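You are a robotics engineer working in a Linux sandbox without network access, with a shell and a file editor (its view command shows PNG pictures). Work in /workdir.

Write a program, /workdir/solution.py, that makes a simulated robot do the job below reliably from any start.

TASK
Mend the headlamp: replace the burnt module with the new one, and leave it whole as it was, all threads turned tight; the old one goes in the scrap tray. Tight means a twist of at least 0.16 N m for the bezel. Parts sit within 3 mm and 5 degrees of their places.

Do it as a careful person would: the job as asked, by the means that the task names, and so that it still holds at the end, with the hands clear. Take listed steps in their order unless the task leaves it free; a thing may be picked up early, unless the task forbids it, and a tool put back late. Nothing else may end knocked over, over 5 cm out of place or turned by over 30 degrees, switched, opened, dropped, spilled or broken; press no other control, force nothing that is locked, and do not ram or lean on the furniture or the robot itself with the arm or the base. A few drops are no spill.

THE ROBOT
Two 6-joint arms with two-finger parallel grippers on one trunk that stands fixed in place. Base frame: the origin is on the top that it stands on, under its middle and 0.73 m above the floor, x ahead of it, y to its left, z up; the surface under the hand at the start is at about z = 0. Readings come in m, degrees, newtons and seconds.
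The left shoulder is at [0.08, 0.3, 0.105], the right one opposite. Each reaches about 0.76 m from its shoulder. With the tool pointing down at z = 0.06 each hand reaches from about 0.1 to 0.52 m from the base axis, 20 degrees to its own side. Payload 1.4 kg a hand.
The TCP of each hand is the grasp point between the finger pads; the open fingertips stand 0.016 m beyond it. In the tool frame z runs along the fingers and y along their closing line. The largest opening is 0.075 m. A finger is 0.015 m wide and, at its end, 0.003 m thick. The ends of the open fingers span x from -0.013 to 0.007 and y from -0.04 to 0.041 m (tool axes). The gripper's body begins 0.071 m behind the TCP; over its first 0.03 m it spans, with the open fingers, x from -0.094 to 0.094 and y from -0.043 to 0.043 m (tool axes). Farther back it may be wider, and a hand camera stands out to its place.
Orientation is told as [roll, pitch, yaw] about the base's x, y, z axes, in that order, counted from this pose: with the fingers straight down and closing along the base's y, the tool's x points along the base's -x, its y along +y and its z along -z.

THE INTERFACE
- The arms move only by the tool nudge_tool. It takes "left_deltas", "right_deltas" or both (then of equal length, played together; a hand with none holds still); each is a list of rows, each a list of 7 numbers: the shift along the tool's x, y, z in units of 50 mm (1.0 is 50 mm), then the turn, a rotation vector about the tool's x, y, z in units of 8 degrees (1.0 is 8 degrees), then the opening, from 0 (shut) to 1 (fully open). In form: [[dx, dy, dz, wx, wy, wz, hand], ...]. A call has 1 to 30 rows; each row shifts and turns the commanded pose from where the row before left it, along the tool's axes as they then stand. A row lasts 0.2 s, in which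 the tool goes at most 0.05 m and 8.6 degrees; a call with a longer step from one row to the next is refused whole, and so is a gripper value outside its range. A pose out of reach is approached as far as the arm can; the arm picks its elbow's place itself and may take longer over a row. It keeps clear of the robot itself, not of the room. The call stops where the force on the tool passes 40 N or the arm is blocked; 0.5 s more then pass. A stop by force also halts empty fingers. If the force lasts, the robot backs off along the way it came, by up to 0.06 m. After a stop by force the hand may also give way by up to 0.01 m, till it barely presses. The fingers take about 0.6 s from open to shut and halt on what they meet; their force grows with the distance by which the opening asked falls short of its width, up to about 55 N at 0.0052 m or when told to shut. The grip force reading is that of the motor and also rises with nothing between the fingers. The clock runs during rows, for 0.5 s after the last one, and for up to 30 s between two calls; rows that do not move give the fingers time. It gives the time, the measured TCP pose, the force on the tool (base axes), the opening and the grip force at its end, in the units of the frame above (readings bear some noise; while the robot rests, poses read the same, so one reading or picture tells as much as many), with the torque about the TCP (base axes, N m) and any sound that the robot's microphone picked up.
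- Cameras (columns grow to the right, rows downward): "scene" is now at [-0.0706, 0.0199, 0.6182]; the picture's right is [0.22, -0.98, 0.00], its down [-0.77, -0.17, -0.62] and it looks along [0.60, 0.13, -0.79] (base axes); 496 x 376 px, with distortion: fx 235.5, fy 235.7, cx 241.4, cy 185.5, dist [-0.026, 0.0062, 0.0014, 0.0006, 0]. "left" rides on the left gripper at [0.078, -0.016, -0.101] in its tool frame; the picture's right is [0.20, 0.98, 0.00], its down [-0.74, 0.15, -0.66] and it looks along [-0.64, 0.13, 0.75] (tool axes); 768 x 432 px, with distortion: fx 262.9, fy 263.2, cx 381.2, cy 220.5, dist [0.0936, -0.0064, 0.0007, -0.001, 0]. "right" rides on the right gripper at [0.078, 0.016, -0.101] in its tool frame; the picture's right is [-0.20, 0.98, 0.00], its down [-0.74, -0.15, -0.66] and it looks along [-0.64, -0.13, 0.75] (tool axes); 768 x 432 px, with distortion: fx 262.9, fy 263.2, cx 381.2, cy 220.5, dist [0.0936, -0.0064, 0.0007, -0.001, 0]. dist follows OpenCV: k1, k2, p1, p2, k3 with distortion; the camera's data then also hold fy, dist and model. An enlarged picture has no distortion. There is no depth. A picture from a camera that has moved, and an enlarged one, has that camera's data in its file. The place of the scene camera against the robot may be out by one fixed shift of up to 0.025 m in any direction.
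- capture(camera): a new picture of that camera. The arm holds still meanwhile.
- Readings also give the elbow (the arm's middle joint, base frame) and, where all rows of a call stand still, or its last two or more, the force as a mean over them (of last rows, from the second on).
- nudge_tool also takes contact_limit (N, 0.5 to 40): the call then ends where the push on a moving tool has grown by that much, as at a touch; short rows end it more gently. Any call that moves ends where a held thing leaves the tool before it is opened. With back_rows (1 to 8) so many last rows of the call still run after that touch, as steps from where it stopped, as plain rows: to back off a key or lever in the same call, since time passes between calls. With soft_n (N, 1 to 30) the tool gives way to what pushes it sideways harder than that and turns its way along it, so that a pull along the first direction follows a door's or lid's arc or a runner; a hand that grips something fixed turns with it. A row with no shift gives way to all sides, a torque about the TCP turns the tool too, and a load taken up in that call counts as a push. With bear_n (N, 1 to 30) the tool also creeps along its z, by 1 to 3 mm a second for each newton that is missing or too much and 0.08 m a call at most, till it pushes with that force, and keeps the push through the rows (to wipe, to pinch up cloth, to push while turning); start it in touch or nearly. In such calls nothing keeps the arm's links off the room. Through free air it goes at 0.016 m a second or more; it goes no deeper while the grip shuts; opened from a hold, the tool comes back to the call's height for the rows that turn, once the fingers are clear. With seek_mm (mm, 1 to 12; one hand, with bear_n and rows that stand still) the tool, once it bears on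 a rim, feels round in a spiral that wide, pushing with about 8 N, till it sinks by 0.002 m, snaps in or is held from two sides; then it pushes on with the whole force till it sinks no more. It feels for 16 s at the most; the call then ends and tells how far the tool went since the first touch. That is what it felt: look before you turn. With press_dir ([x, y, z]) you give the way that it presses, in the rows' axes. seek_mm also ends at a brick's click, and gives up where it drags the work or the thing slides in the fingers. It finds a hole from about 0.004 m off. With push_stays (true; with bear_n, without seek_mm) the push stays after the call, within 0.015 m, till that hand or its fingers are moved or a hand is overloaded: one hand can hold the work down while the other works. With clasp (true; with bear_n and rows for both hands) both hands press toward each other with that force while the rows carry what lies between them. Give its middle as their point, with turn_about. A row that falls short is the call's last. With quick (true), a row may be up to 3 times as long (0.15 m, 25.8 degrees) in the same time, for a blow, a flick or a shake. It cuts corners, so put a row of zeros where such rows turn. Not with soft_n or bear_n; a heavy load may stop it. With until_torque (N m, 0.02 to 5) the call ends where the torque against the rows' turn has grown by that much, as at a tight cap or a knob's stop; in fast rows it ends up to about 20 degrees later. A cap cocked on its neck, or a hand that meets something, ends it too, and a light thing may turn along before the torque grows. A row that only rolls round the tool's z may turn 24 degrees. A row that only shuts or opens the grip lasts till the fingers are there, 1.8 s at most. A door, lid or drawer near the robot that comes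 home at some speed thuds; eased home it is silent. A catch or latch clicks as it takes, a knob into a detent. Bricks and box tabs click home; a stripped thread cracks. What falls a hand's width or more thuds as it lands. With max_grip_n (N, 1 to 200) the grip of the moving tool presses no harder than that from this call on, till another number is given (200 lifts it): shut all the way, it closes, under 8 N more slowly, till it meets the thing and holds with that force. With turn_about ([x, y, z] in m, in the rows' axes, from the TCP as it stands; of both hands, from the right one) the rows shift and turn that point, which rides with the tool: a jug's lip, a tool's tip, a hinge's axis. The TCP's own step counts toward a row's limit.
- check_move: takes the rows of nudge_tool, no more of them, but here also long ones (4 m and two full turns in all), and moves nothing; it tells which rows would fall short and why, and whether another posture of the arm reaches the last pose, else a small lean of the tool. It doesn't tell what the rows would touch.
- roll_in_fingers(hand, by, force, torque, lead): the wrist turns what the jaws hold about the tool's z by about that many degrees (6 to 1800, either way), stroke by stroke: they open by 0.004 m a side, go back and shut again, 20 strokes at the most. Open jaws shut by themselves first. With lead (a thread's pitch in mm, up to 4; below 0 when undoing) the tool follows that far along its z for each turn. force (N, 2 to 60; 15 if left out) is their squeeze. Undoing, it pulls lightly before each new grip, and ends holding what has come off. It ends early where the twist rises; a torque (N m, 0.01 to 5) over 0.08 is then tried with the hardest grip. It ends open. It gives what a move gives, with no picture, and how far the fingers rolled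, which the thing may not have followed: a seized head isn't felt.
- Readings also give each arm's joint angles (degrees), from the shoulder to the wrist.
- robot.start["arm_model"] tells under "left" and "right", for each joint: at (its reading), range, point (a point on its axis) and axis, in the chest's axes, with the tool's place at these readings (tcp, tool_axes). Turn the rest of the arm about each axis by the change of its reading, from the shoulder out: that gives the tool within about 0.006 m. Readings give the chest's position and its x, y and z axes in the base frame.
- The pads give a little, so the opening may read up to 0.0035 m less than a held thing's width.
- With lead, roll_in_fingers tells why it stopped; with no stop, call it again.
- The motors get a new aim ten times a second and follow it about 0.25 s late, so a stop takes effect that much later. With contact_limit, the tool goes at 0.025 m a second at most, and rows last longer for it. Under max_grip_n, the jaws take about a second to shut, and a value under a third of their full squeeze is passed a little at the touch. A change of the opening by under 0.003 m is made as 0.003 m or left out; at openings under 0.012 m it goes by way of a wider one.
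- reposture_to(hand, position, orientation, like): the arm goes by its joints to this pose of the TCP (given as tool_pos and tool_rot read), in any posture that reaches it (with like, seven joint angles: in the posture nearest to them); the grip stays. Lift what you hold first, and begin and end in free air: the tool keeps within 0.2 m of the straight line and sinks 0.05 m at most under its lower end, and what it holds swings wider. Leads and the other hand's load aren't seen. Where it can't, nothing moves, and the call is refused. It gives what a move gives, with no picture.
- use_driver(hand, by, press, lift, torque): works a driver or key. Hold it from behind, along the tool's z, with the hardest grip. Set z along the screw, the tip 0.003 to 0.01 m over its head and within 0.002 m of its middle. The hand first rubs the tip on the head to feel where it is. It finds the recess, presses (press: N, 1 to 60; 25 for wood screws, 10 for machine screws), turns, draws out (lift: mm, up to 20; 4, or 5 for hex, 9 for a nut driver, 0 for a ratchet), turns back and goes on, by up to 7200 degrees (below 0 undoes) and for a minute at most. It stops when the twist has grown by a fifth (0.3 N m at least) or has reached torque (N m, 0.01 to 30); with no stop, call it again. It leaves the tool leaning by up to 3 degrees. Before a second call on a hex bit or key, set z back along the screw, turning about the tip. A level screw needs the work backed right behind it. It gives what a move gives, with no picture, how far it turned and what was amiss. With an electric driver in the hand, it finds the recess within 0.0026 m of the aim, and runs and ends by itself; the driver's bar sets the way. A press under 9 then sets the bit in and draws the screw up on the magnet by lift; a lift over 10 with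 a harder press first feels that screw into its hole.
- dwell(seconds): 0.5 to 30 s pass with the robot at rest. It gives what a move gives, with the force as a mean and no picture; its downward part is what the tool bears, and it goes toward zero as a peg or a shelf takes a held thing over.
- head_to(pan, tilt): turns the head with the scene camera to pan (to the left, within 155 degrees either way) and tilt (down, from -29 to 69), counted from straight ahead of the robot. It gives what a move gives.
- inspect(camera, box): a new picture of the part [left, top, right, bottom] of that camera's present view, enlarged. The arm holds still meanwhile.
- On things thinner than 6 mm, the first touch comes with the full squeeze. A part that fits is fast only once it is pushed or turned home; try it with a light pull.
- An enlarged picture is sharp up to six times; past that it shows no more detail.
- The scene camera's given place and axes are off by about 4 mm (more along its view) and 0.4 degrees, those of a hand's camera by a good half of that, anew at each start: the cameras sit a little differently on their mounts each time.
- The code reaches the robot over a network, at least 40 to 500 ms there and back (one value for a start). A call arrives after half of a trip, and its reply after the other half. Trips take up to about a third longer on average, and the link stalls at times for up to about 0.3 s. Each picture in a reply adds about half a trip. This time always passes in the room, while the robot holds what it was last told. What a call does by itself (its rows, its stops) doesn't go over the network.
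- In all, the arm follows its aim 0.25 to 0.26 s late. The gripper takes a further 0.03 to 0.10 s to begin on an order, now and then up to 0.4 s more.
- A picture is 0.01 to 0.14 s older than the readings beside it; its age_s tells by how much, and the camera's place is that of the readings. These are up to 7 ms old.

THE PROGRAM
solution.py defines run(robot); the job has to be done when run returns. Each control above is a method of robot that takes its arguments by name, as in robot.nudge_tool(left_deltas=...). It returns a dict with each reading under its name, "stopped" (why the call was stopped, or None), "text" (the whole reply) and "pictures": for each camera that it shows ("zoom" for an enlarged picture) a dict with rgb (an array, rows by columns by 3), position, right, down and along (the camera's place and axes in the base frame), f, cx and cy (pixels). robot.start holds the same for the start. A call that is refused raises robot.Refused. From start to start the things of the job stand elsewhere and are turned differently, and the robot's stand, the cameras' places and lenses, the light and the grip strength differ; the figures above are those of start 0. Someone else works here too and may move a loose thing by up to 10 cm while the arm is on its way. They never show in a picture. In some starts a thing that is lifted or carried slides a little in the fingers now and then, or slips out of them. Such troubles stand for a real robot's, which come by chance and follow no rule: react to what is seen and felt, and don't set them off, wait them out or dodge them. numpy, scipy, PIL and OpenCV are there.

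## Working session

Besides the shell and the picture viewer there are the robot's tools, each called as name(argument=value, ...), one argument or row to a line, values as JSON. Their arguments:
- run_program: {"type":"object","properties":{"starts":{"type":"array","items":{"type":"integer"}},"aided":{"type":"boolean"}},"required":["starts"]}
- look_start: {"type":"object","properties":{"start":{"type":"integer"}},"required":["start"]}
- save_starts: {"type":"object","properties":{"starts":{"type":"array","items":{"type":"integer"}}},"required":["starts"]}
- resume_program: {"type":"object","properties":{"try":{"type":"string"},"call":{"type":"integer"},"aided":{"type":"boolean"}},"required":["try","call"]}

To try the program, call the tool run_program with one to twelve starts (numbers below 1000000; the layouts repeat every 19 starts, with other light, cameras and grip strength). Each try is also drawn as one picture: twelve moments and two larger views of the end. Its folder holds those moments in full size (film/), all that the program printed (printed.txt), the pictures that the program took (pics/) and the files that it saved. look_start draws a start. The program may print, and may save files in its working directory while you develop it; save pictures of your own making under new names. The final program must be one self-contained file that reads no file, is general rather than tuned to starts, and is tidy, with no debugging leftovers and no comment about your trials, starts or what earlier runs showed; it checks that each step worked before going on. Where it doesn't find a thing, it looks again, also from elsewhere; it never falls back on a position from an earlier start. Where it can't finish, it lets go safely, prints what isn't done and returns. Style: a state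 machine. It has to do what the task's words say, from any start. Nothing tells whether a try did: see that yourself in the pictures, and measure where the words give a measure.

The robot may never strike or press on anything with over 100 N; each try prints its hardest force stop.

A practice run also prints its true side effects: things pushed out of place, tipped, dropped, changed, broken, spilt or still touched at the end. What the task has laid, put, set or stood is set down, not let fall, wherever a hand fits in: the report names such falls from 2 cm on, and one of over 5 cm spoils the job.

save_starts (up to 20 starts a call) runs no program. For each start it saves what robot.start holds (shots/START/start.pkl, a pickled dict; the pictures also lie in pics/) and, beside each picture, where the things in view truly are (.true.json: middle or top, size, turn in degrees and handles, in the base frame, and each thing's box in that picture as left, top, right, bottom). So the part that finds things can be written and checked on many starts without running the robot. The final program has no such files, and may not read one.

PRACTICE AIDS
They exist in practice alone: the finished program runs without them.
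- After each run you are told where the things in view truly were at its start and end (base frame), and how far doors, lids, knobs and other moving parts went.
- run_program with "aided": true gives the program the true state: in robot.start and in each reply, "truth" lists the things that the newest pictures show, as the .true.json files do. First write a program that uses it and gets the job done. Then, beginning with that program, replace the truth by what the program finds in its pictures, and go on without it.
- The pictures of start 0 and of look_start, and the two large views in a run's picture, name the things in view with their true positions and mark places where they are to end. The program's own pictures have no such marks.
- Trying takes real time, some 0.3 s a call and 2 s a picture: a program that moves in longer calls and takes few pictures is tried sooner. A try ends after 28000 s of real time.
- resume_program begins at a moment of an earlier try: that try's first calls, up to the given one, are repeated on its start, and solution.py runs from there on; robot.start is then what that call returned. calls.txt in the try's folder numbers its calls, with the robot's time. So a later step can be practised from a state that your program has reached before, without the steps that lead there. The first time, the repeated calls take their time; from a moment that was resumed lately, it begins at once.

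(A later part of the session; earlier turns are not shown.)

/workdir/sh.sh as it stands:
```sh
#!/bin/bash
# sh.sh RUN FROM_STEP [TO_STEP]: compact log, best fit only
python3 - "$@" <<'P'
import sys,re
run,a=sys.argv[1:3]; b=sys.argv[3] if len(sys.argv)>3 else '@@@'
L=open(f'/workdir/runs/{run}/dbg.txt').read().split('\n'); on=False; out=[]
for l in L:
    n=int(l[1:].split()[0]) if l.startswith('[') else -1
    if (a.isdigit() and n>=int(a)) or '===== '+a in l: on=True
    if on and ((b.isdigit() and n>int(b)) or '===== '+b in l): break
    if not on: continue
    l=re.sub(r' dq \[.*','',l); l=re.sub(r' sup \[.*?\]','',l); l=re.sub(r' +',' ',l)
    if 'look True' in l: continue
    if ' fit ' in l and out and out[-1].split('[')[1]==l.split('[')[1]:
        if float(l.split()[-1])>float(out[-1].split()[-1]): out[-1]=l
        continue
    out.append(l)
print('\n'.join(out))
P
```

```bash
cd /workdir && cat src/50_arm.py
```

```text
# ---------------------------------------------------------------- the arms

class Trouble(Exception):
    """A step did not turn out as it should."""


def hold_for(part, lean):
    """Tool pose in the axes of an upright part that the pads take."""
    return frame(turn([0, -np.radians(lean), 0]) @ FINGERS_DOWN, part.pads * UP) @ frame(origin=-PADS)


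class Arm:
    """One arm with its gripper and camera.

    It is steered by the foot of an upright part that it holds or is about to take: hold is the tool's pose
    in that part's axes, and spin (degrees) turns the hand clockwise from the line out of the shoulder.
    """

    FRICTION = np.radians([0.2, 0.7, 0.55, 0.4, 0.25, 0.35])
    SHAKE = np.outer([2.2, -1.9, 1.6, -1.4, 1.25, -1.1, 1.0, -0.9, 0.8, -0.7, 0], FRICTION * [1, 1, -1, 1, 1, 1])

    def __init__(self, robot, side, base):
        self.robot, self.side = robot, side
        self.chain = Chain(robot.start, side)
        self.calibration = Calibration(self.chain, base)
        self.shoulder = apply(base, self.chain.points[0])
        self.outward = base[:3, 1] * (1 if side == "left" else -1)
        self.ahead = base[:3, 0]
        self.read(robot.start)
        self.command = self.goal = self.angles
        self.opening, self.part = 1.0, None
        self.hold, self.spin = frame(FINGERS_DOWN), 0
        view = View(robot.start["pictures"][side])
        self.told_mount = np.linalg.inv(self.chain.forward(self.angles)) @ view.told
        self.mount = find_mount(view, side, self.told_mount)

    def read(self, reply):
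        reading = {key[len(self.side) + 1:]: value for key, value in reply.items() if key.startswith(self.side + "_")}
        axes = Rotation.from_euler("xyz", reading["tool_rot"], degrees=True).as_matrix() @ FINGERS_DOWN
        rough = np.radians(reading["joint angles"])[self.chain.joints]
        fine = self.chain.inverse(frame(axes, reading["tool_pos"]), rough)
        self.angles = rough if fine is None else fine
        self.width, self.twist = reading["gripper_width"], reading["ft_torque"][2]

    @property
    def tool(self):
        return self.calibration.tool(self.angles)

    @property
    def held(self):
        """Pose of the part that the hand holds or aims at."""
        return self.tool @ np.linalg.inv(self.hold)

    def bearing(self, point):
        return np.arctan2(point[1] - self.shoulder[1], point[0] - self.shoulder[0])

    def stand(self, point, spin):
        return frame(turn((self.bearing(point) - np.radians(spin)) * UP), point)

    def margin(self, point, spin, hold):
        """Degrees left to the nearest joint limit, or to a stretched elbow, in that pose."""
        seed = np.r_[self.bearing(point), self.chain.home[1:5], np.radians(spin)]
        angles = self.calibration.angles(self.stand(point, spin) @ hold, seed)
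        if angles is None:
            return -90
        low, high = self.chain.limits.T
        return np.degrees(min(np.min(angles - low), np.min(high - angles), (angles[2] - np.radians(35)) / 2))

    def send(self, rows, **options):
        try:
            reply = self.robot.nudge_tool(**{self.side + "_deltas": rows}, **options)
        except self.robot.Refused as refusal:
            raise Trouble(f"a move was refused ({refusal})")
        self.read(reply)
        if reply["stopped"]:
            self.command = self.goal = self.angles
            raise Trouble(f"the {self.side} arm stopped ({reply['stopped']})")

    def play(self, commands):
        """Commands the joint angles one after the other, a row each."""
        low, high = (self.chain.limits + np.radians([0.5, -0.5])).T
        rows, angles = [], self.command
        for target in np.clip(commands, low, high):
            whole = np.linalg.inv(self.chain.forward(angles)) @ self.chain.forward(target)
            pieces = 1 + int(max(np.linalg.norm(whole[:3, 3]) / 0.047,
                                 np.degrees(np.linalg.norm(turn_vector(whole[:3, :3]))) / 8.3))
            poses = [self.chain.forward(between) for between in np.linspace(angles, target, pieces + 1)]
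            for before, after in zip(poses, poses[1:]):
                step = np.linalg.inv(before) @ after
                rows.append(np.r_[step[:3, 3] / 0.05, np.degrees(turn_vector(step[:3, :3])) / 8, self.opening].tolist())
            angles = target
        for first in range(0, len(rows), 30):
            self.send(rows[first:first + 30])
        self.command = angles
        if self.part and not self.holds(self.part):
            raise Trouble(f"the {self.part.name} left the fingers")

    def follow(self, poses):
        """Moves the tool through the poses, leading each joint by its friction."""
        path = [self.goal]
        for pose in poses:
            path.append(self.calibration.angles(pose, path[-1]))
            if path[-1] is None:
                raise Trouble(f"the {self.side} arm cannot reach")
        self.play(path[1:] + self.FRICTION * np.clip(np.diff(path, axis=0) / np.radians(0.08), -1, 1))
        self.goal = path[-1]

    def move(self, point, spin=None, step=0.025, swing=6.5):
        """Takes the part's foot straight to the point, by at most step metres and swing degrees a row."""
        self.spin = self.spin if spin is None else spin
        start = self.calibration.tool(self.goal) @ np.linalg.inv(self.hold)
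        origin = start[:3, 3]
        first_spin = (np.degrees(self.bearing(origin) - np.arctan2(start[1, 0], start[0, 0])) + 180) % 360 - 180
        tilt = turn_vector(self.stand(origin, first_spin)[:3, :3].T @ start[:3, :3])
        rows = 1 + int(max(np.linalg.norm(point - origin) / step, abs(self.spin - first_spin) / swing,
                           np.degrees(np.linalg.norm(tilt)) / swing))
        self.follow([self.stand(origin + (point - origin) * t, first_spin + (self.spin - first_spin) * t)
                     @ frame(turn(tilt * (1 - t))) @ self.hold for t in np.arange(1, rows + 1) / rows])

    def shake(self, point):
        """Comes to rest on the point with a fading shake, which frees the joints from their friction."""
        goal = self.calibration.angles(self.stand(point, self.spin) @ self.hold, self.goal)
        if goal is None:
            raise Trouble(f"the {self.side} arm cannot reach")
        self.play(goal + self.SHAKE)
        self.goal = goal

    def settle(self, point):
        """Comes to rest on a point in free air; what it misses by shows how far the command has crept."""
        self.shake(point)
        self.command = self.command + 0.4 * (self.angles - self.command)

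    def rise(self, z):
        if self.held[2, 3] < z - 0.002:
            self.move(at_height(self.held[:3, 3], z), step=0.012)

    def holds(self, part):
        return abs(self.width - 2 * part.radius + 0.0013) < 0.002

    def open(self, width=OPEN_WIDTH):
        self.opening, self.part = min(1.0, width / OPEN_WIDTH), None
        self.send([[0, 0, 0, 0, 0, 0, self.opening]])

    def close(self, part, squeeze=None):
        width, self.opening = self.width, 0.0
        self.send([[0, 0, 0, 0, 0, 0, 0.0]], max_grip_n=squeeze or part.squeeze)
        if not self.holds(part):
            self.open(width)
            raise Trouble(f"the fingers did not close on the {part.name}")
        self.part = part

    def placed(self, picture):
        """The view of a picture from this hand's camera, with the fingers marked."""
        view, tool = View(picture), self.tool
        view.pose = tool @ self.mount
        for corners in finger_corners(self.side, self.width):
            view.hide(apply(tool, [*corners[2:], [0.008, corners[2, 1], -0.05]]), 0.0005)
        return view

    def look(self):
        """A wide view, from which the arm also learns where it truly is."""
        picture = self.robot.capture(camera=self.side)["pictures"][self.side]
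        bare = View(picture)
        if self.mount is None:
            self.mount = find_mount(bare, self.side, self.told_mount)
            if self.mount is None:
                raise Trouble(f"the {self.side} fingers cannot be made out")
        self.sure = self.calibration.learn(bare, self.angles, self.mount)
        return self.placed(picture)

    def close_up(self, wide, points):
        box = wide.box_round(points)
        return self.placed(self.robot.inspect(camera=self.side, box=box)["pictures"]["zoom"])

    def measure(self, wide, *sought):
        """Poses of shapes, each given with its expected pose and how far off it may be; None for one not seen.

        Earlier shapes may cover later ones. Those that stand at a known height refine the calibration.
        """
        tool, close, poses = self.tool, None, []
        for shape, expected, reach in sought:
            held = shape is self.part
            tilt, rise = (0.08, 0.005) if held else (0.01, 0.002)
            spots = shape.spot(wide, expected, grid((reach, 0.001), (reach, 0.001), (0.006 if held else 0.003, 0.001)))
            if spots and close is None:
                close = self.close_up(wide, np.vstack([shape.hull(spots[0][0])] + [s.hull(p) for s, p, _ in sought[1:]]))
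            fits = [shape.fit(close, shape.fit(wide, pose, expected, tilt, rise)[0], expected, tilt, rise)
                    for pose, _ in spots]
            pose, share = max(fits, key=lambda fit: fit[1], default=(None, 0))
            poses.append(np.linalg.inv(tool) @ pose if share > shape.enough else None)
            if share > 0.7 and not held and expected[2, 3] in (0, BOARD_TOP, BODY_TOP):
                doubt = 0.025 * np.sum(wide.local(pose[:3, 3]) ** 2)
                self.calibration.learn_height(self.angles, poses[-1][:3, 3], expected[2, 3], doubt)
            for view in filter(None, (wide, close)):
                view.hide(shape.hull(expected if poses[-1] is None else pose), 0.0005)
        return [None if pose is None else self.tool @ pose for pose in poses]
```

```bash
cd /workdir && cat src/60_job.py
```

```text
# ---------------------------------------------------------------- the job

class Step(Enum):
    SURVEY = "find the things"
    UNSCREW = "unscrew the bezel"
    PARK_BEZEL = "take off the bezel"
    PARK_OPTICS = "take off the reflector and lens"
    SCRAP_OLD = "put the burnt module in the scrap tray"
    FIT_NEW = "put in the new module"
    FIT_OPTICS = "put back the reflector and lens"
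    FIT_BEZEL = "put back the bezel"
    TIGHTEN = "screw the bezel tight"
    CHECK = "check the result"
    DONE = "finish"
    RECOVER = "free the hands"


STROKE = 100
THREAD = 1150
PITCH = 0.0015
BEZEL_HOME = 0.0433
TRIES = 4


def tilt_of(pose):
    return float(np.degrees(np.arccos(min(1.0, pose[2, 2]))))


class Job:
    """The state machine, with all that is known of the things.

    feet tells where each part stands that is not being carried, and wound by how many degrees the bezel
    may still be screwed on.
    """

    def __init__(self, robot):
        self.robot = robot
        self.arms = []
        self.scene = self.lamp = self.tray = None
        self.feet, self.wound = {}, THREAD
        self.done, self.setbacks = set(), Counter()

    # -- seeing

    def overview(self):
        """An enlarged view of the board from the scene camera."""
        box = self.scene.box_round(grid(*[(half + 0.05, 2 * half + 0.1) for half in BOARD_HALF], (0, 1)))
        view = View(self.robot.inspect(camera="scene", box=box)["pictures"]["zoom"])
        view.pose = self.scene.pose
        return view

    def on_lamp(self, part):
        return part in self.feet and distance(self.feet[part], self.lamp) < 0.012

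    def find_standing(self, view, part):
        """Foot of the part if it stands free anywhere in the view, or None."""
        best, merit = None, 0.55
        for foot in part.likely_feet(view):
            for pose, support in part.spot(view, frame(origin=foot), grid((0.005, 0.001), (0.005, 0.001), (0, 1))):
                if support > merit and part.unlikeness(view, pose[None, :3, 3]) < 0.6:
                    best, merit = on_ground(pose[:3, 3]), support
        return best

    def views(self):
        """Views of the board from above and then from nearby."""
        for arm in self.arms:
            self.rest(arm)
        yield self.overview()
        for arm in self.arms:
            for spin in (0, 60, -60):
                yield self.look_over_board(arm, spin)

    def search(self, part, at_hand):
        """Finds a part that is not where it was, first in the view at hand."""
        for view in itertools.chain([at_hand], self.views()):
            foot = self.find_standing(view, part)
            if foot is not None:
                self.feet[part] = foot
                return
        raise Trouble(f"the {part.name} is nowhere to be seen")

    def sight(self, arm, part, reach, wide=None):
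        """Foot of a part that stands near where it was last seen, or None."""
        foot, mounted = self.feet[part], self.on_lamp(part)
        shape = NECK if part is OLD_MODULE and mounted else part
        pose, = arm.measure(wide or arm.look(), (shape, frame(origin=foot), reach))
        if pose is None:
            return None
        self.feet[part] = pose[:3, 3] if mounted and shape is part else at_height(pose[:3, 3], foot[2])
        return pose[:3, 3]

    def seek_tray(self, arm):
        """Looks for the tray from the hand, from the head and from farther back."""
        def views():
            yield arm.look()
            yield self.overview()
            self.travel(arm, self.lamp + 0.1 * unit(at_height(arm.shoulder - self.lamp, 0)) + 0.08 * UP, 0)
            yield arm.look()
            yield self.overview()

        for tray in map(find_tray, views()):
            if tray is not None:
                return tray
        raise Trouble("the tray is not seen")

    # -- moving

    def skyline(self):
        """Height at which things pass over all that stands on the board."""
        tops = [foot[2] + part.height for part, foot in self.feet.items()] or [BEZEL_HOME + BEZEL.height]
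        return 0.008 + max(BODY_TOP + NECK.height, *tops)

    def clear_height(self, arm):
        """Height of the foot at which the fingertips, and a part between them, pass over everything."""
        tips = apply(arm.hold, PADS + 0.004 * UP)[2]
        return self.skyline() - (0 if arm.part else tips - 0.006)

    def travel(self, arm, point, spin, hold=None):
        arm.rise(self.clear_height(arm))
        if hold is not None:
            arm.hold = hold
        arm.move(at_height(point, max(point[2], self.clear_height(arm))), spin)

    def rest(self, arm):
        point = at_height(arm.shoulder + 0.24 * arm.ahead + 0.09 * arm.outward, 0.15)
        if distance(arm.tool[:3, 3], point) > 0.03:
            self.travel(arm, point, 0, frame(FINGERS_DOWN))

    def use(self, arm):
        for other in self.arms:
            if other is not arm:
                self.rest(other)
        return arm

    def look_over_board(self, arm, spin):
        way = unit(at_height(-arm.shoulder, 0))
        self.travel(self.use(arm), at_height(arm.shoulder + 0.26 * way, 0.17), spin, frame(FINGERS_DOWN))
        return arm.look()

    def obstacles(self, part):
        """All things but the part, as circles in plan view: other parts, the tray, the cradle and the strap."""
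        circles = [(foot, other.radius) for other, foot in self.feet.items() if other is not part]
        circles += [(self.tray, 0.057), (self.lamp, 0.05)]
        return circles + [(self.lamp + [0, y, 0], 0.02) for y in np.arange(-5, 6) * 0.03]

    def crowding(self, arm, part, foot, spin):
        """How far the open fingers would stand into other things."""
        fingers = apply(arm.stand(foot, spin), [[0, y * (part.radius + 0.022), 0] for y in (-1, 1)])
        return sum(max(0, radius - distance(finger, place)) for place, radius in self.obstacles(part)
                   for finger in fingers if distance(place, foot) > radius)

    def best_spin(self, arm, part, foot, hold):
        """Merit and spin for handling the part at that place."""
        mounted = distance(foot, self.lamp) < 0.012
        high = at_height(foot, part.seat + part.height if mounted else self.skyline())
        return max((min(6, arm.margin(foot, spin, hold), arm.margin(high, spin, hold)) - abs(spin) / 100
                    - (0 if mounted else 200 * self.crowding(arm, part, foot, spin)), spin)
                   for spin in (0, -30, 30, -60, 60, -90, 90, -STROKE, STROKE))

    def plan(self, part, goal):
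        """The arm, its hold and its spin that best bring the part to the goal."""
        options = []
        for arm in self.arms:
            for lean in (0, 10, 18, 25):
                hold = hold_for(part, lean)
                (here, spin), (there, _) = (self.best_spin(arm, part, foot, hold) for foot in (self.feet[part], goal))
                way = 3 * distance(arm.shoulder, goal) + distance(arm.tool[:3, 3], self.lamp)
                options.append((min(here, there) + 0.2 * max(here, there) - lean / 15 - way, arm, hold, spin))
        merit, *choice = max(options, key=lambda option: option[0])
        if merit < -8:
            raise Trouble(f"the {part.name} is out of reach")
        return choice

    def free_spot(self, part, arm):
        """A roomy place on the board between the lamp and the arm's shoulder."""
        def merit(spot):
            room = min(distance(spot, place) - radius for place, radius in self.obstacles(part)) - part.radius
            return 10 * min(room, 0.035) - abs(distance(spot, arm.shoulder) - 0.27) - distance(spot, self.lamp)

        spots = on_ground(grid((BOARD_HALF[0] - 0.0365, 0.0155), (BOARD_HALF[1] - 0.0405, 0.02), (0, 1)))
        return max(spots, key=merit)

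    # -- handling

    def close_on(self, arm, part, squeeze=None):
        """Centres the open fingers on the part, which is nearly between them, and shuts them."""
        for _ in range(3):
            arm.settle(self.feet[part])
            foot = self.sight(arm, part, 0.004)
            if foot is None:
                raise Trouble(f"the {part.name} is not between the fingers")
            if np.linalg.norm(arm.held[:3, 3] - foot) < 0.0018:
                break
        arm.close(part, squeeze)

    def reach_round(self, arm, part, hold, spin):
        """Brings the open fingers down round the part; False if it has turned up elsewhere."""
        self.travel(self.use(arm), self.feet[part], spin, hold)
        arm.open(2 * part.radius + 0.028)
        foot = self.sight(arm, part, 0.018)
        if foot is None:
            self.search(part, arm.look())
            return False
        arm.move(at_height(foot, arm.held[2, 3]))
        arm.move(foot, step=0.008)
        return True

    def fetch(self, part, goal):
        """Takes hold of the part with the arm that can bring it to the goal."""
        for _ in range(TRIES):
            arm, hold, spin = self.plan(part, goal)
            if self.reach_round(arm, part, hold, spin):
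                self.close_on(arm, part)
                return arm
        raise Trouble(f"the {part.name} is not where it was seen")

    def regard(self, arm, *more):
        """Notes how the part sits in the fingers, and measures more shapes in the same view."""
        pose, *poses = arm.measure(arm.look(), (arm.part, arm.held, 0.005), *more)
        if pose is not None and arm.part is not OLD_MODULE:
            arm.hold = np.linalg.inv(pose) @ arm.tool
        return poses

    def lift(self, arm):
        foot = self.feet.pop(arm.part)
        arm.move(at_height(foot, self.skyline()), step=0.008)
        self.regard(arm)

    def carry(self, arm, foot):
        self.travel(arm, foot, self.best_spin(arm, arm.part, foot, arm.hold)[1])

    def let_go(self, arm, foot):
        """Opens the fingers and draws back; returns where the part is then seen to stand, or None."""
        part = arm.part
        self.feet[part] = foot
        arm.open(2 * part.radius + 0.016)
        arm.rise(self.clear_height(arm))
        return self.sight(arm, part, 0.008)

    def set_down(self, arm, foot):
        part = arm.part
        arm.move(foot + 0.014 * UP, step=0.012)
        self.regard(arm)
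        arm.move(foot + 0.006 * UP)
        arm.move(foot - 0.0015 * UP, step=0.002)
        if self.let_go(arm, foot) is None:
            raise Trouble(f"the {part.name} does not stand where it was put")

    def put_aside(self, arm):
        foot = self.free_spot(arm.part, arm)
        self.carry(arm, foot)
        self.set_down(arm, foot)

    def take_off(self, part):
        nearer = min(self.arms, key=lambda arm: distance(arm.shoulder, self.lamp))
        return self.fetch(part, self.free_spot(part, nearer))

    def line_up(self, arm, z, slack):
        """Holds the part with its foot at that height right over the lamp's neck."""
        target = NECK_FOOT if arm.part is BEZEL else NECK
        for _ in range(5):
            arm.settle(at_height(self.lamp, z))
            neck, = self.regard(arm, (target, frame(origin=self.lamp), 0.005))
            if neck is not None:
                self.lamp = at_height(neck[:3, 3], BODY_TOP)
            if distance(arm.held[:3, 3], self.lamp) < slack and tilt_of(arm.held) < 1.2:
                return

    def seated(self, arm):
        self.regard(arm)
        return arm.held[2, 3] < arm.part.seat + 0.0012

    def fit(self, part, hover, slack):
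        """Brings the part to the lamp and lowers it from the hover height onto its seat."""
        arm = self.fetch(part, at_height(self.lamp, part.seat))
        self.lift(arm)
        self.carry(arm, at_height(self.lamp, part.seat))
        for _ in range(TRIES):
            arm.move(at_height(self.lamp, hover), step=0.005)
            self.line_up(arm, hover, slack)
            pressed = at_height(self.lamp, part.seat - 0.002)
            arm.move(pressed, step=0.003)
            if self.seated(arm):
                break
            arm.shake(pressed)
            if self.seated(arm):
                break
        else:
            raise Trouble(f"the {part.name} does not go onto its seat")
        foot = self.let_go(arm, at_height(self.lamp, part.seat))
        if foot is None or foot[2] > part.seat + 0.0015:
            raise Trouble(f"the {part.name} does not sit right")

    def begin_strokes(self, spin):
        """Puts the open fingers of the better placed arm round the bezel on the lamp."""
        hold = hold_for(BEZEL, 0)
        arm = min(self.arms, key=lambda arm: distance(arm.shoulder, self.lamp)
                  + 0.02 * distance(arm.tool[:3, 3], self.lamp))
        if not self.reach_round(arm, BEZEL, hold, spin):
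            self.done.discard(Step.FIT_BEZEL)
            raise Trouble("the bezel is not on the lamp")
        return arm

    def wind_on(self, arm, twists):
        """One stroke of screwing, in ever finer steps as the twist grows; True if it ends on the bezel's stop."""
        foot, load, loaded = self.feet[BEZEL], 0, 0
        while arm.spin < STROKE:
            angle = 2 if load > 0.15 else 6 if load > 0.07 else 20
            arm.move(foot - PITCH * (arm.spin + angle + STROKE) / 360 * UP, min(STROKE, arm.spin + angle))
            twists.append(arm.twist)
            load = arm.twist - np.median(twists[:20])
            loaded += angle * (load > 0.15)
            if load > 0.28 or loaded > 36:
                return True
        return False

    # -- the steps

    def survey(self):
        if not self.arms:
            self.scene = View(self.robot.start["pictures"]["scene"])
            base = find_board(self.scene)
            for pan in (0, 20, -20):
                if base is None:
                    self.robot.head_to(pan=pan, tilt=50)
                    self.scene = View(self.robot.capture(camera="scene")["pictures"]["scene"])
                    base = find_board(self.scene)
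            if base is None:
                raise Trouble("the board is not seen")
            self.arms = [Arm(self.robot, side, base) for side in ("left", "right")]
        for view in itertools.chain([self.scene], self.views()):
            lamp, self.tray = find_lamp(view), find_tray(view)
            if lamp is not None and self.tray is not None:
                break
        else:
            raise Trouble("the lamp or the tray is not seen")
        self.lamp, self.feet[BEZEL] = lamp, at_height(lamp, BEZEL_HOME)
        for arm in sorted(self.arms, key=lambda arm: -distance(arm.shoulder, lamp)):
            for spin in (-50, 50, 0):
                wide = self.look_over_board(arm, spin)
            if not arm.sure:
                raise Trouble(f"the {arm.side} hand does not see the board")
            if self.sight(arm, BEZEL, 0.02, wide) is None:
                raise Trouble("the bezel is not seen")
        self.lamp = at_height(self.feet[BEZEL], BODY_TOP)
        self.feet.update({part: at_height(self.lamp, part.seat) for part in (OLD_MODULE, OPTICS)})
        self.search(NEW_MODULE, wide)

    def unscrew(self):
        arm = self.begin_strokes(STROKE)
        while self.wound > 0:
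            arm.move(self.feet[BEZEL], STROKE)
            self.close_on(arm, BEZEL, 30)
            arm.move(self.feet[BEZEL], -STROKE)
            self.wound -= 2 * STROKE
            arm.open()

    def park_bezel(self):
        arm = self.take_off(BEZEL)
        arm.move(self.feet[BEZEL] + 0.02 * UP, step=0.004)
        neck, = self.regard(arm, (NECK_FOOT, frame(origin=self.lamp), 0.004))
        if neck is None and self.setbacks[Step.PARK_BEZEL] < 2:
            arm.move(self.feet[BEZEL], step=0.003)
            self.wound = 4 * STROKE
            raise Trouble("the lamp does not stay behind")
        self.lift(arm)
        self.put_aside(arm)

    def park_optics(self):
        arm = self.take_off(OPTICS)
        self.lift(arm)
        self.put_aside(arm)

    def scrap_old(self):
        arm = self.fetch(OLD_MODULE, self.tray)
        self.lift(arm)
        for _ in range(TRIES):
            self.carry(arm, self.tray)
            self.tray = self.seek_tray(arm)
            if distance(arm.held[:3, 3], self.tray) < 0.008:
                break
        else:
            raise Trouble("the hand does not get over the tray")
        self.set_down(arm, self.tray)

    def fit_new(self):
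        self.fit(NEW_MODULE, 0.058, 0.0015)

    def fit_optics(self):
        self.fit(OPTICS, 0.07, 0.0012)

    def fit_bezel(self):
        self.fit(BEZEL, 0.093, 0.001)

    def tighten(self):
        arm, twists = self.begin_strokes(-STROKE), []
        self.wound = THREAD
        for _ in range(9):
            arm.move(self.feet[BEZEL], -STROKE)
            self.close_on(arm, BEZEL)
            stiff = self.wind_on(arm, twists)
            arm.open()
            if stiff:
                foot = self.sight(arm, BEZEL, 0.004)
                if foot is not None and foot[2] < BEZEL_HOME + 0.0015:
                    return
                break
        self.done.discard(Step.FIT_BEZEL)
        raise Trouble("the bezel does not screw home")

    def check(self):
        for arm in self.arms:
            self.rest(arm)

    def recover(self):
        """Stands aside what a hand still carries; what has slipped out is first sought under the hand."""
        for arm in self.arms:
            part, below = arm.part, arm.held[:3, 3]
            if part and part not in self.feet and arm.holds(part):
                self.put_aside(arm)
                continue
            if part and part not in self.feet:
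                over_lamp = distance(below, self.lamp) < 0.012
                self.feet[part] = at_height(self.lamp, part.seat) if over_lamp else on_ground(below)
            if part:
                arm.open(2 * part.radius + 0.016)
            arm.rise(self.clear_height(arm))

    # -- the order of the steps

    def steps_left(self):
        """Taking apart is due while the parts are in the way; the other steps until they are done."""
        due = {Step.UNSCREW: self.on_lamp(BEZEL) and self.wound > 0 and Step.FIT_BEZEL not in self.done,
               Step.PARK_BEZEL: self.on_lamp(BEZEL) and self.on_lamp(OLD_MODULE),
               Step.PARK_OPTICS: self.on_lamp(OPTICS) and self.on_lamp(OLD_MODULE),
               Step.RECOVER: False}
        return [step for step in Step if due.get(step, step not in self.done)]

    def run(self):
        step = Step.SURVEY
        while step is not Step.DONE:
            try:
                getattr(self, step.name.lower())()
                self.done.add(step)
                step = self.steps_left()[0]
            except Trouble as trouble:
                print(f"Trying to {step.value}: {trouble}.")
                self.setbacks[step] += 1
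                if self.setbacks[step] > TRIES:
                    return self.give_up()
                step = Step.RECOVER
        print("The headlamp is mended and the burnt module is in the scrap tray.")

    def give_up(self):
        with suppress(Trouble):
            self.recover()
        for arm in self.arms:
            with suppress(Trouble):
                arm.open()
                self.rest(arm)
        print("Not done: " + "; ".join(step.value for step in self.steps_left()[:-1]) + ".")


def run(robot):
    Job(robot).run()
```

```bash
cd /workdir && cat t_var.py vf.py t_b2.py t_slide.py; ls runs | tail -30
```

```text
from vf import *
np.set_printoptions(suppress=True,linewidth=200,precision=2,floatmode='fixed')
def cases(name,pred,runs=None):
    for run in runs or [r for r in sorted(os.listdir('runs')) if r[:3]>='021']:
        files=load(run); Fs=pickle.load(open(f'runs/{run}/fits.pkl','rb')); best={}
        for F in Fs:
            if F['zoom'] and F['name']==name and pred(F) and F['share']>best.get(F['n'],{'share':0})['share']: best[F['n']]=F
        for n,F in best.items(): yield run,F,view(files,F)
if __name__=='__main__':
    C=list(cases('bezel',lambda F:F['rise']<.003 and F['pose'][2,3]>.03))[::2]
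    R=BEZEL.rings
    for tag,rings in [('now',R)]+[(f'lip{h}',[R[0],R[1],(14.55,h,'far',DARKER),R[3]]) for h in (44.5,45,45.5,46,46.5)]:
        S=Shape('b',23.6,48.6,rings,BEZEL.walls); E=[]
        for run,F,v in C:
            p,sh=S.fit(v,F['pose'],F['expected'],F['tilt'],F['rise']); t=np.array(F['truth']['bezel'][:3])-F['Bc']
            u=unit(at_height(v.pose[:3,3]-t,0)); e=(p[:3,3]-t)*1000
            E.append([e@u,e@np.cross(UP,u),e[2],np.degrees(p[:3,2]@u),sh])
        print(tag,np.mean(E,0),np.std(E,0),np.min(E,0)[-1])
"""python3 vf.py run n1 n2 ... : draws the fits of these calls"""
from t_cal import *
import sys,os,lamp
SH={s.name:s for s in vars(lamp).values() if isinstance(s,Shape)}
def load(run):
    calls=[l.split() for l in open(f'/workdir/runs/{run}/calls.txt')]; ns=[int(c[0]) for c in calls if c[-1] in('capture','inspect')]
    fs=sorted((f for f in glob.glob(f'/workdir/runs/{run}/pics/*.png') if not os.path.basename(f).startswith('000')),key=lambda f:int(os.path.basename(f).split('_')[0]))
    return dict(zip(ns[len(ns)-len(fs):],fs))
def pic(f):
    p=json.load(open(f[:-4]+'.json')); p['rgb']=cv2.imread(f)[...,::-1]; return p
def view(files,F):
    v=View(pic(files[F['n']])); v.pose=F['cam']; v.hidden=np.unpackbits(F['hidden'])[:v.hidden.size].reshape(v.hidden.shape).copy(); return v
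def draw(v,sh,pose,im=None):
    im=np.clip(v.rgb*(1-.25*v.hidden[...,None]),0,255).astype(np.uint8).copy() if im is None else im
    pts,ways,r=sh.outline(pose,v.pose[:3,3],8); px,n=v.normals(apply(pose,pts),ways@pose[:3,:3].T); f,cl=v.edges(px,n,3,r)
    for p,g,c,s in zip(px,f,cl,v.shows(px)):
        m=np.linalg.norm(p-g)
        if s: cv2.circle(im,tuple(np.round(p*16).astype(int)),16,(0,255,0) if c and m<1 else (255,255,0) if c else (255,0,0),-1,cv2.LINE_AA,4)
    return im
if __name__=='__main__':
    ims=[]
    for a in sys.argv[1:]:
        if '_' in a: run=a; files=load(run); Fs=pickle.load(open(f'runs/{run}/fits.pkl','rb')); continue
        n=int(a); im=None
        for F in Fs:
            if F['n']==n: im=draw(view(files,F),SH[F['name']],F['pose'],im)
        ims.append(pic(files[n])['rgb'].copy() if im is None else im)
    mont(ims,'pics/m.png',2)
"""recalibrate shapes from runs: python3 t_b2.py run..."""
from t_var import *
from bundle import bundle
import random
random.seed(1)
runs=sys.argv[1:] or None
BEZEL.rings=[BEZEL.rings[0],BEZEL.rings[1],BEZEL.rings[2],(14.55,46,'far',DARKER),BEZEL.rings[3]]
for k,S in SH.items():
    obs=[]
    for run,F,v in cases(k,lambda F:F['share']>.58 and np.linalg.norm(F['cam'][:3,3]-F['pose'][:3,3])<.2,runs):
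        z=F['pose'][2,3]; held=F['tilt']>.05
        if k=='burnt module' and held: continue
        zz=.043 if k.startswith('neck') or (k=='new module' and abs(z-.0435)<.0015) else .012 if abs(z-.012)<.002 and not held else .016 if k=='burnt module' else None
        obs.append([v,F['pose'],zz,.05 if held else .008])
    if len(obs)>45: obs=random.sample([o for o in obs if o[2]],min(20,sum(1 for o in obs if o[2])))+random.sample([o for o in obs if not o[2]],min(25,sum(1 for o in obs if not o[2])))
    if not obs: continue
    bundle(S,obs,rounds=(4,3,2.5),verbose=False); print('   z resid',[round(float((o[1][2,3]-o[2])*1000),1) for o in obs if o[2]])
from t_var import *
for run in [r for r in sorted(os.listdir('runs')) if r[:3]>=sys.argv[1]]:
    best={}
    for F in pickle.load(open(f'runs/{run}/fits.pkl','rb')):
        if F['zoom'] and F['tilt']>.05 and F['name']!='burnt module' and F['share']>best.get(F['n'],{'share':0})['share']: best[F['n']]=F
    o=[]
    for n,F in best.items():
        d=np.linalg.inv(F['expected'])@F['pose']; t=np.degrees(np.arccos(min(1,d[2,2])))
        if (np.linalg.norm(d[:3,3])>.002 or t>2) and F['share']>.56: o.append(f"{n}:{F['name'][:4]} {(d[:3,3]*1000).round(1)} t{t:.1f} s{F['share']:.2f}")
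    print(run,len(best),o)
008_start6
009_start6
010_start6
011_start6
012_start4
014_start6
015_start6
016_start6
017_start6
018_start6
019_start6
020_start6
021_start10
021_start13
021_start18
021_start2
021_start3
021_start6
022_start0
022_start1
022_start10
022_start13
022_start14
022_start16
022_start18
022_start4
022_start5
022_start7
022_start8
022_start9
```

```bash
cd /workdir && ./sh.sh 022_start18 PARK_OPTICS FIT_NEW | cut -c1-200 | head -120
```

```text
[117 199s] ===== PARK_OPTICS
[117 199s] PLAN reflector and lens left lean 0 0
[118 202s] move l foot [322.9 49.7 96.0] tilt 0.6 spin 0 err [1.6 0.2 1.7] F [-3.1, 2.1, -1.2] tw 0.03 w 0.0636
[119 202s] open l foot [323.2 49.7 95.9] tilt 0.6 spin 0 err [1.9 0.2 1.6] F [-1.9, 2.6, -1.9] tw 0.01 w 0.0636 0.1
[121 202s] fit reflector and lens [319.3 49.6 54.7] tilt [-0.2 -0.1] share 0.88
[122 204s] move l foot [320.0 49.5 96.9] tilt 0.2 spin 0 err [ 0.7 -0.2 1.0] F [1.4, -2.1, 2.2] tw -0.04 w 0.0636
[123 205s] move l foot [320.2 50.4 55.8] tilt 0.3 spin 0 err [0.8 0.7 1.1] F [-0.2, -0.2, 0.8] tw -0.03 w 0.0636
[124 208s] shake l foot [318.5 50.1 53.9] tilt 0.3 spin 0 err [-0.7 0.4 -0.8] F [-0.4, 1.8, -1.2] tw 0.03 w 0.0636
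[126 208s] fit reflector and lens [319.3 49.5 54.9] tilt [-0.3 -0.0] share 0.91
[127 211s] shake l foot [320.3 50.0 54.8] tilt 0.1 spin 0 err [ 1.0 0.6 -0.1] F [0.5, 0.3, 0.3] tw 0.04 w 0.0636
[129 211s] fit reflector and lens [319.4 49.6 54.8] tilt [-0.3 0.0] share 0.91
[130 214s] TRUTH reflector [319.0 50.0 55.0] tilt 0 yaw -89.0
[130 214s] TRUTH lens [319.0 50.0 72.0] tilt 0 yaw -88.0
[130 214s] close l foot [319.4 49.8 54.5] tilt 0.1 spin 0 err [ 0.9 0.1 -0.4] F [-0.3, 0.0, -0.2] tw 0.02 w 0.0337 15.0
[131 216s] TRUTH reflector [320.0 49.0 53.0] tilt 6 yaw -89.0
[131 216s] TRUTH lens [321.0 49.0 85.0] tilt 0 yaw -88.0
[131 216s] move l foot [320.6 48.8 68.1] tilt 0.2 spin 0 err [ 1.2 -0.8 -0.9] F [-0.7, 1.4, -1.4] tw -0.02 w 0.0341
[132 216s] TRUTH reflector [320.0 50.0 55.0] tilt 0 yaw -86.0
[133 216s] TRUTH reflector [319.0 50.0 55.0] tilt 0 yaw -86.0
[133 216s] fit reflector and lens [320.6 49.4 68.8] tilt [-0.0 0.1] share 0.70
[134 217s] TRUTH reflector [190.0 22.0 0.0] tilt 72 yaw -72.0
[134 217s] TRUTH lens [244.0 -9.0 86.0] tilt 1 yaw -104.0
[134 217s] TRUTH burnt module [319.0 49.0 43.0] tilt 0 yaw -99.0
[134 217s] TRUTH headlamp body [318.0 49.0 12.0] tilt 0 yaw -90.0
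[134 217s] move l foot [243.0 -9.4 70.9] tilt 0.9 spin 0 err [1.6 0.5 1.9] F [-2.0, 4.5, -2.4] tw -0.06 w 0.0335
[135 219s] TRUTH reflector [ 64.0 -34.0 -4.0] tilt 90 yaw 23.0
[135 219s] TRUTH lens [243.0 -8.0 43.0] tilt 1 yaw -103.0
[135 219s] move l foot [242.5 -9.1 27.8] tilt 0.7 spin 0 err [1.3 0.8 1.8] F [-0.4, 1.5, 0.2] tw 0.01 w 0.0335
[137 219s] fit reflector and lens [242.9 -7.1 26.7] tilt [-0.7 -0.6] share 0.68
[138 220s] TRUTH lens [243.0 -11.0 37.0] tilt 1 yaw -104.0
[138 220s] move l foot [242.4 -10.3 20.1] tilt 0.6 spin 0 err [ 1.2 -0.4 2.1] F [0.1, 0.0, 1.7] tw 0.02 w 0.0335
[139 221s] TRUTH lens [243.0 -10.0 29.0] tilt 1 yaw -104.0
[139 221s] move l foot [242.2 -9.6 12.3] tilt 0.6 spin 0 err [1.0 0.3 1.8] F [-0.3, 0.1, 1.4] tw 0.01 w 0.0335
[140 222s] TRUTH lens [242.0 -10.0 12.0] tilt 0 yaw -104.0
[140 222s] open l foot [242.0 -9.5 11.5] tilt 0.6 spin 0 err [0.9 0.4 1.0] F [0.0, 0.9, 0.4] tw -0.02 w 0.0515 0.0
[141 224s] move l foot [242.7 -9.7 68.6] tilt 0.6 spin 0 err [ 0.6 -0.4 -0.2] F [0.4, 2.9, -2.2] tw -0.01 w 0.0515
[143 224s] fit reflector and lens [238.5 -4.0 12.0] tilt [-0.1 0.0] share 0.12
[143 224s] !!!! TROUBLE the reflector and lens does not stand where it was put
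[143 224s] ===== RECOVER
[143 224s] ===== SCRAP_OLD
[143 224s] PLAN burnt module left lean 0 0
[144 227s] move l foot [324.1 49.4 67.5] tilt 0.8 spin 0 err [ 2.6 -0.1 3.0] F [-1.1, 0.9, -1.0] tw 0.05 w 0.0515
[145 227s] open l foot [324.1 49.4 67.5] tilt 0.8 spin 0 err [ 2.6 -0.1 3.0] F [-1.4, 1.1, -0.5] tw 0.05 w 0.0515 0.1
[147 227s] fit neck [319.6 49.9 43.1] tilt [-0.1 -0.0] share 0.80
[148 229s] move l foot [321.5 50.2 70.6] tilt 0.5 spin 0 err [1.6 0.3 1.9] F [1.8, -2.3, 0.8] tw 0.01 w 0.0515
[149 230s] move l foot [320.0 49.4 44.1] tilt 0.5 spin 0 err [ 0.1 -0.6 1.0] F [-0.7, -0.1, 0.7] tw 0.01 w 0.0515
[150 233s] shake l foot [320.8 49.7 44.4] tilt 0.4 spin 0 err [ 0.9 -0.2 1.4] F [0.6, -1.1, 0.1] tw -0.02 w 0.0515
[152 233s] fit neck [319.5 49.7 43.0] tilt [-0.1 -0.1] share 0.80
[153 236s] TRUTH burnt module [320.0 50.0 43.0] tilt 0 yaw -100.0
[153 236s] TRUTH headlamp body [319.0 50.0 12.0] tilt 0 yaw -90.0
[153 236s] close l foot [320.1 49.9 44.2] tilt 0.3 spin 0 err [ 0.7 -0.2 1.5] F [-0.9, 0.6, -0.2] tw 0.0 w 0.0227 15.8
[154 237s] TRUTH burnt module [321.0 49.0 68.0] tilt 0 yaw -99.0
[154 237s] move l foot [320.3 49.1 69.9] tilt 0.1 spin 0 err [ 0.8 -0.6 1.1] F [-1.6, 1.7, -1.5] tw -0.03 w 0.0234
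[155 237s] TRUTH burnt module [320.0 49.0 67.0] tilt 1 yaw -100.0
[156 237s] TRUTH burnt module [321.0 49.0 67.0] tilt 1 yaw -100.0
[156 237s] fit burnt module [321.5 49.1 67.6] tilt [-0.8 -0.3] share 0.95
[157 240s] TRUTH burnt module [418.0 237.0 68.0] tilt 0 yaw -66.0
[157 240s] move l foot [417.8 238.3 69.4] tilt 0.3 spin 0 err [-0.0 0.1 0.7] F [-3.2, 0.7, -1.6] tw 0.07 w 0.0228
[158 240s] find_tray 158 [417.8 235.6 16.0]
[159 241s] TRUTH burnt module [417.0 237.0 29.0] tilt 1 yaw -66.0
[159 241s] move l foot [418.4 235.7 31.1] tilt 0.1 spin 0 err [0.6 0.1 1.1] F [2.3, -1.1, 1.2] tw -0.01 w 0.0228
[160 241s] TRUTH burnt module [417.0 237.0 28.0] tilt 1 yaw -66.0
[161 241s] fit burnt module [415.3 237.9 34.1] tilt [-1.8 -0.9] share 0.55
[162 243s] TRUTH burnt module [417.0 237.0 20.0] tilt 1 yaw -66.0
[162 243s] move l foot [417.8 236.7 22.4] tilt 0.3 spin 0 err [0.2 1.1 0.4] F [0.1, 1.0, 1.1] tw -0.01 w 0.0228
[163 244s] TRUTH burnt module [417.0 237.0 16.0] tilt 0 yaw -66.0
[163 244s] move l foot [417.5 236.8 17.6] tilt 0.2 spin 0 err [-0.3 1.2 3.1] F [1.0, 0.3, 4.7] tw 0.0 w 0.0228
[164 245s] open l foot [417.3 237.2 17.9] tilt 0.4 spin 0 err [-0.4 1.6 3.4] F [0.1, -0.7, -0.5] tw 0.02 w 0.0408 0.1
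[165 247s] move l foot [417.7 237.6 63.6] tilt 0.4 spin 0 err [ 0.5 0.5 -0.7] F [-1.4, -0.1, -1.8] tw 0.05 w 0.0408
[167 247s] fit burnt module [417.1 237.6 16.0] tilt [-0.3 -0.1] share 0.88
```

```bash
cd /workdir && ./sh.sh 022_start18 FIT_NEW | cut -c1-200 | head -150; ls runs/022_start18; cat runs/022_start18/printed.txt
```

```text
[167 247s] ===== FIT_NEW
[167 247s] PLAN new module left lean 10 0
[168 250s] TRUTH new module [442.0 -38.0 12.0] tilt 0 yaw 132.0
[168 250s] move l foot [393.7 1.8 67.3] tilt 0.6 spin 0 err [-0.8 -1.4 3.1] F [-4.8, 4.4, -1.6] tw -0.01 w 0.0408
[169 252s] open l foot [394.4 1.7 67.9] tilt 0.7 spin 0 err [-0.1 -1.4 3.7] F [1.4, -0.2, 0.4] tw 0.0 w 0.0528 0.1
[170 252s] nospot new module
[171 252s] nospot new module
[171 252s] nospot new module
[171 252s] nospot new module
[171 252s] find new module 171 [442.5 -38.5 12.0]
[171 252s] PLAN new module left lean 25 0
[172 254s] move l foot [442.9 -39.2 61.5] tilt 0.4 spin 0 err [ 0.6 -0.7 -2.5] F [4.4, -3.8, 1.2] tw 0.0 w 0.0528
[173 255s] open l foot [442.9 -39.2 61.2] tilt 0.5 spin 0 err [ 0.6 -0.7 -2.7] F [3.8, -2.6, 1.1] tw 0.02 w 0.0528 0.2
[175 255s] fit new module [443.2 -37.9 12.2] tilt [ 0.0 -0.1] share 0.99
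[176 256s] move l foot [442.9 -38.5 58.5] tilt 0.5 spin 0 err [-0.2 -0.5 -1.8] F [2.5, -2.3, 1.5] tw -0.01 w 0.0528
[177 258s] move l foot [440.9 -37.8 10.2] tilt 0.6 spin 0 err [-2.0 0.1 -1.9] F [1.0, -0.4, 0.8] tw 0.0 w 0.0528
[178 261s] shake l foot [441.7 -38.7 11.5] tilt 0.3 spin 0 err [-1.3 -0.7 -0.5] F [-1.3, 1.6, 0.7] tw 0.01 w 0.0528
[180 261s] fit new module [442.9 -37.4 13.1] tilt [-0.3 0.2] share 0.46
[180 261s] !!!! TROUBLE the new module is not between the fingers
[180 261s] ===== RECOVER
[181 263s] move l foot [443.3 -39.2 61.5] tilt 0.2 spin 0 err [ 0.9 -1.0 -2.4] F [-1.3, 1.0, -0.6] tw 0.01 w 0.0528
[181 263s] ===== FIT_NEW
[181 263s] PLAN new module left lean 25 0
[182 264s] move l foot [444.4 -38.8 64.0] tilt 0.3 spin 0 err [1.0 0.5 0.1] F [-4.1, 3.4, -1.6] tw 0.02 w 0.0528
[183 265s] move l foot [444.5 -38.5 63.6] tilt 0.4 spin 0 err [ 1.2 -0.4 -0.3] F [4.3, -3.3, 1.4] tw 0.02 w 0.0528
[184 266s] open l foot [444.7 -38.2 63.3] tilt 0.4 spin 0 err [ 1.4 -0.1 -0.6] F [1.5, -2.2, 1.0] tw -0.03 w 0.0528 0.1
[186 266s] fit new module [443.0 -37.8 12.2] tilt [ 0.1 -0.1] share 0.99
[187 267s] move l foot [443.8 -39.0 63.0] tilt 0.4 spin 0 err [ 0.6 -0.9 -0.0] F [2.9, -3.4, 1.4] tw 0.0 w 0.0528
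[188 269s] move l foot [443.1 -39.8 14.8] tilt 0.4 spin 0 err [-0.1 -1.7 2.6] F [-0.6, 0.9, 0.4] tw -0.02 w 0.0528
[189 272s] shake l foot [442.7 -37.9 10.2] tilt 0.1 spin 0 err [-0.4 -0.1 -1.8] F [0.0, 0.6, -0.8] tw 0.02 w 0.0528
[191 272s] fit new module [443.2 -37.9 12.4] tilt [ 0.1 -0.1] share 0.48
[191 272s] !!!! TROUBLE the new module is not between the fingers
[191 272s] ===== RECOVER
[192 274s] move l foot [444.7 -36.3 61.7] tilt 0.1 spin 0 err [ 0.8 0.8 -2.2] F [-4.0, 3.5, -2.8] tw -0.01 w 0.0528
[192 274s] ===== FIT_NEW
[192 274s] PLAN new module left lean 25 0
[193 276s] move l foot [445.9 -37.1 69.5] tilt 0.6 spin 0 err [ 1.1 -0.6 5.5] F [0.9, -0.3, 0.1] tw -0.07 w 0.0528
[194 277s] move l foot [441.7 -36.3 61.5] tilt 0.5 spin 0 err [-1.2 1.5 -2.4] F [-3.2, 1.4, -1.2] tw 0.03 w 0.0528
[195 277s] open l foot [441.3 -36.8 61.8] tilt 0.4 spin 0 err [-1.6 1.0 -2.1] F [0.8, 0.5, -0.8] tw 0.03 w 0.0528 0.0
[197 277s] fit new module [443.0 -38.1 12.2] tilt [ 0.0 -0.1] share 0.99
[198 279s] move l foot [441.3 -37.1 61.8] tilt 0.4 spin 0 err [-1.6 1.0 0.0] F [1.0, -1.3, 0.0] tw -0.03 w 0.0528
[199 281s] move l foot [443.3 -37.3 14.1] tilt 0.1 spin 0 err [0.2 0.9 1.9] F [0.9, -2.4, 0.2] tw -0.03 w 0.0528
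[200 284s] shake l foot [443.5 -36.3 12.7] tilt 0.1 spin 0 err [0.5 1.8 0.7] F [-4.6, 2.8, -1.1] tw 0.05 w 0.0528
[202 284s] fit new module [442.5 -37.3 13.1] tilt [-0.2 0.2] share 0.49
[202 284s] !!!! TROUBLE the new module is not between the fingers
[202 284s] ===== RECOVER
[203 286s] move l foot [443.0 -36.5 60.3] tilt 0.3 spin 0 err [ 0.4 1.0 -3.6] F [-4.1, 3.9, -2.0] tw 0.03 w 0.0528
[203 286s] ===== FIT_NEW
[203 286s] PLAN new module left lean 25 0
[204 287s] move l foot [443.8 -36.9 62.9] tilt 0.2 spin 0 err [ 0.9 -0.3 -1.1] F [3.7, -4.9, 2.2] tw 0.03 w 0.0528
[205 288s] move l foot [443.2 -39.0 66.0] tilt 0.3 spin 0 err [ 0.1 -0.8 2.0] F [-4.7, 3.7, -1.6] tw -0.02 w 0.0528
[206 289s] open l foot [443.2 -39.2 66.4] tilt 0.3 spin 0 err [ 0.1 -1.0 2.4] F [-2.1, 1.7, -1.4] tw 0.0 w 0.0528 0.1
[208 289s] fit new module [443.3 -38.2 12.0] tilt [ 0.1 -0.1] share 0.99
[209 290s] move l foot [443.7 -39.0 69.0] tilt 0.4 spin 0 err [ 0.4 -0.6 3.0] F [0.2, -0.4, 0.2] tw 0.01 w 0.0528
[210 292s] move l foot [444.4 -38.4 15.7] tilt 0.1 spin 0 err [ 1.1 -0.1 3.7] F [-1.7, 2.0, -0.3] tw 0.02 w 0.0528
[211 295s] shake l foot [443.1 -38.9 12.6] tilt 0.1 spin 0 err [-0.1 -0.7 0.6] F [1.9, -1.6, 0.6] tw -0.02 w 0.0528
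[213 295s] fit new module [442.7 -37.6 13.1] tilt [-0.2 0.2] share 0.49
[213 295s] !!!! TROUBLE the new module is not between the fingers
[213 295s] ===== RECOVER
[214 297s] move l foot [445.4 -37.5 61.9] tilt 0.1 spin 0 err [ 1.8 0.5 -2.1] F [-1.2, 2.6, -1.6] tw 0.0 w 0.0528
[214 297s] ===== FIT_NEW
[214 297s] PLAN new module left lean 25 0
[215 298s] move l foot [446.2 -36.3 63.5] tilt 0.1 spin 0 err [ 0.8 1.2 -0.5] F [-2.3, 2.0, -1.5] tw 0.03 w 0.0528
[216 299s] move l foot [444.5 -38.5 64.9] tilt 0.2 spin 0 err [ 1.1 -0.2 0.9] F [2.3, -2.1, 1.3] tw 0.0 w 0.0528
[217 300s] open l foot [444.4 -38.5 64.8] tilt 0.2 spin 0 err [ 1.0 -0.2 0.8] F [2.2, -0.8, 1.2] tw 0.01 w 0.0528 0.0
[219 300s] fit new module [443.1 -38.1 12.1] tilt [ 0.0 -0.1] share 0.99
[220 301s] move l foot [445.8 -36.8 65.3] tilt 0.3 spin 0 err [2.5 1.5 0.4] F [2.1, -2.4, 0.7] tw -0.04 w 0.0528
[221 303s] move l foot [443.4 -37.8 13.0] tilt 0.1 spin 0 err [0.3 0.4 0.9] F [0.8, 0.1, 0.3] tw -0.02 w 0.0528
[222 306s] shake l foot [444.1 -38.0 13.6] tilt 0.2 spin 0 err [0.9 0.2 1.6] F [0.5, 0.5, 1.4] tw 0.0 w 0.0528
[224 306s] fit new module [442.6 -37.4 13.1] tilt [-0.3 0.1] share 0.48
[224 306s] !!!! TROUBLE the new module is not between the fingers
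[224 306s] ===== RECOVER
[225 308s] move l foot [445.1 -39.2 64.6] tilt 0.4 spin 0 err [ 1.4 -0.6 0.6] F [-2.5, 2.1, -2.3] tw 0.01 w 0.0528
[226 309s] open l foot [445.1 -38.7 64.6] tilt 0.3 spin 0 err [ 1.4 -0.1 0.7] F [-2.3, 1.8, 0.2] tw 0.04 w 0.0748 0.1
[227 313s] move l foot [289.0 394.6 147.1] tilt 0.3 spin 0 err [-2.3 -0.1 -2.9] F [-3.3, -1.8, -3.6] tw 0.04 w 0.0748
[228 314s] open r foot [ 295.9 -388.4 149.6] tilt 0.3 spin 0 err [ 2.4 -3.1 -0.4] F [-0.8, 0.3, 0.1] tw -0.01 w 0.075 0.0
[228 314s] END real 525

calls.txt
dbg.txt
film
film.png
fits.pkl
pics
printed.txt
shakes.pkl
solution.py
Trying to take off the reflector and lens: the reflector and lens does not stand where it was put.
Trying to put in the new module: the new module is not between the fingers.
Trying to put in the new module: the new module is not between the fingers.
Trying to put in the new module: the new module is not between the fingers.
Trying to put in the new module: the new module is not between the fingers.
Trying to put in the new module: the new module is not between the fingers.
Not done: put in the new module; put back the reflector and lens; put back the bezel; screw the bezel tight; check the result.
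```

```bash
cd /workdir && grep -n "PARK_OPTICS" -A22 runs/022_start4/dbg.txt | grep -E "fit|close" | cut -c1-150 | tail -5; python3 vf.py 022_start18 129 133 137 143
```

```text
215-[126 221s]     fit reflector and lens [219.6   1.3  54.8] tilt [ 0.3 -0.5] sup [0.84, 0.72, 0.7] share 0.85
218-[129 224s]     fit reflector and lens [219.6   1.1  54.8] tilt [ 0.4 -0.5] sup [0.85, 0.74, 0.72] share 0.87
219-[129 224s]     fit reflector and lens [219.6   1.1  54.8] tilt [ 0.4 -0.5] sup [0.85, 0.74, 0.72] share 0.87
220-[129 224s]     fit reflector and lens [219.6   1.1  54.8] tilt [ 0.4 -0.5] sup [0.85, 0.74, 0.72] share 0.87
223-[130 228s] close r foot [220.9   0.5  54.0] tilt 0.1 spin 0 err [ 0.4 -0.2 -0.7] F [0.5, 0.7, 0.6] tw -0.02 w 0.0345 14.2
```

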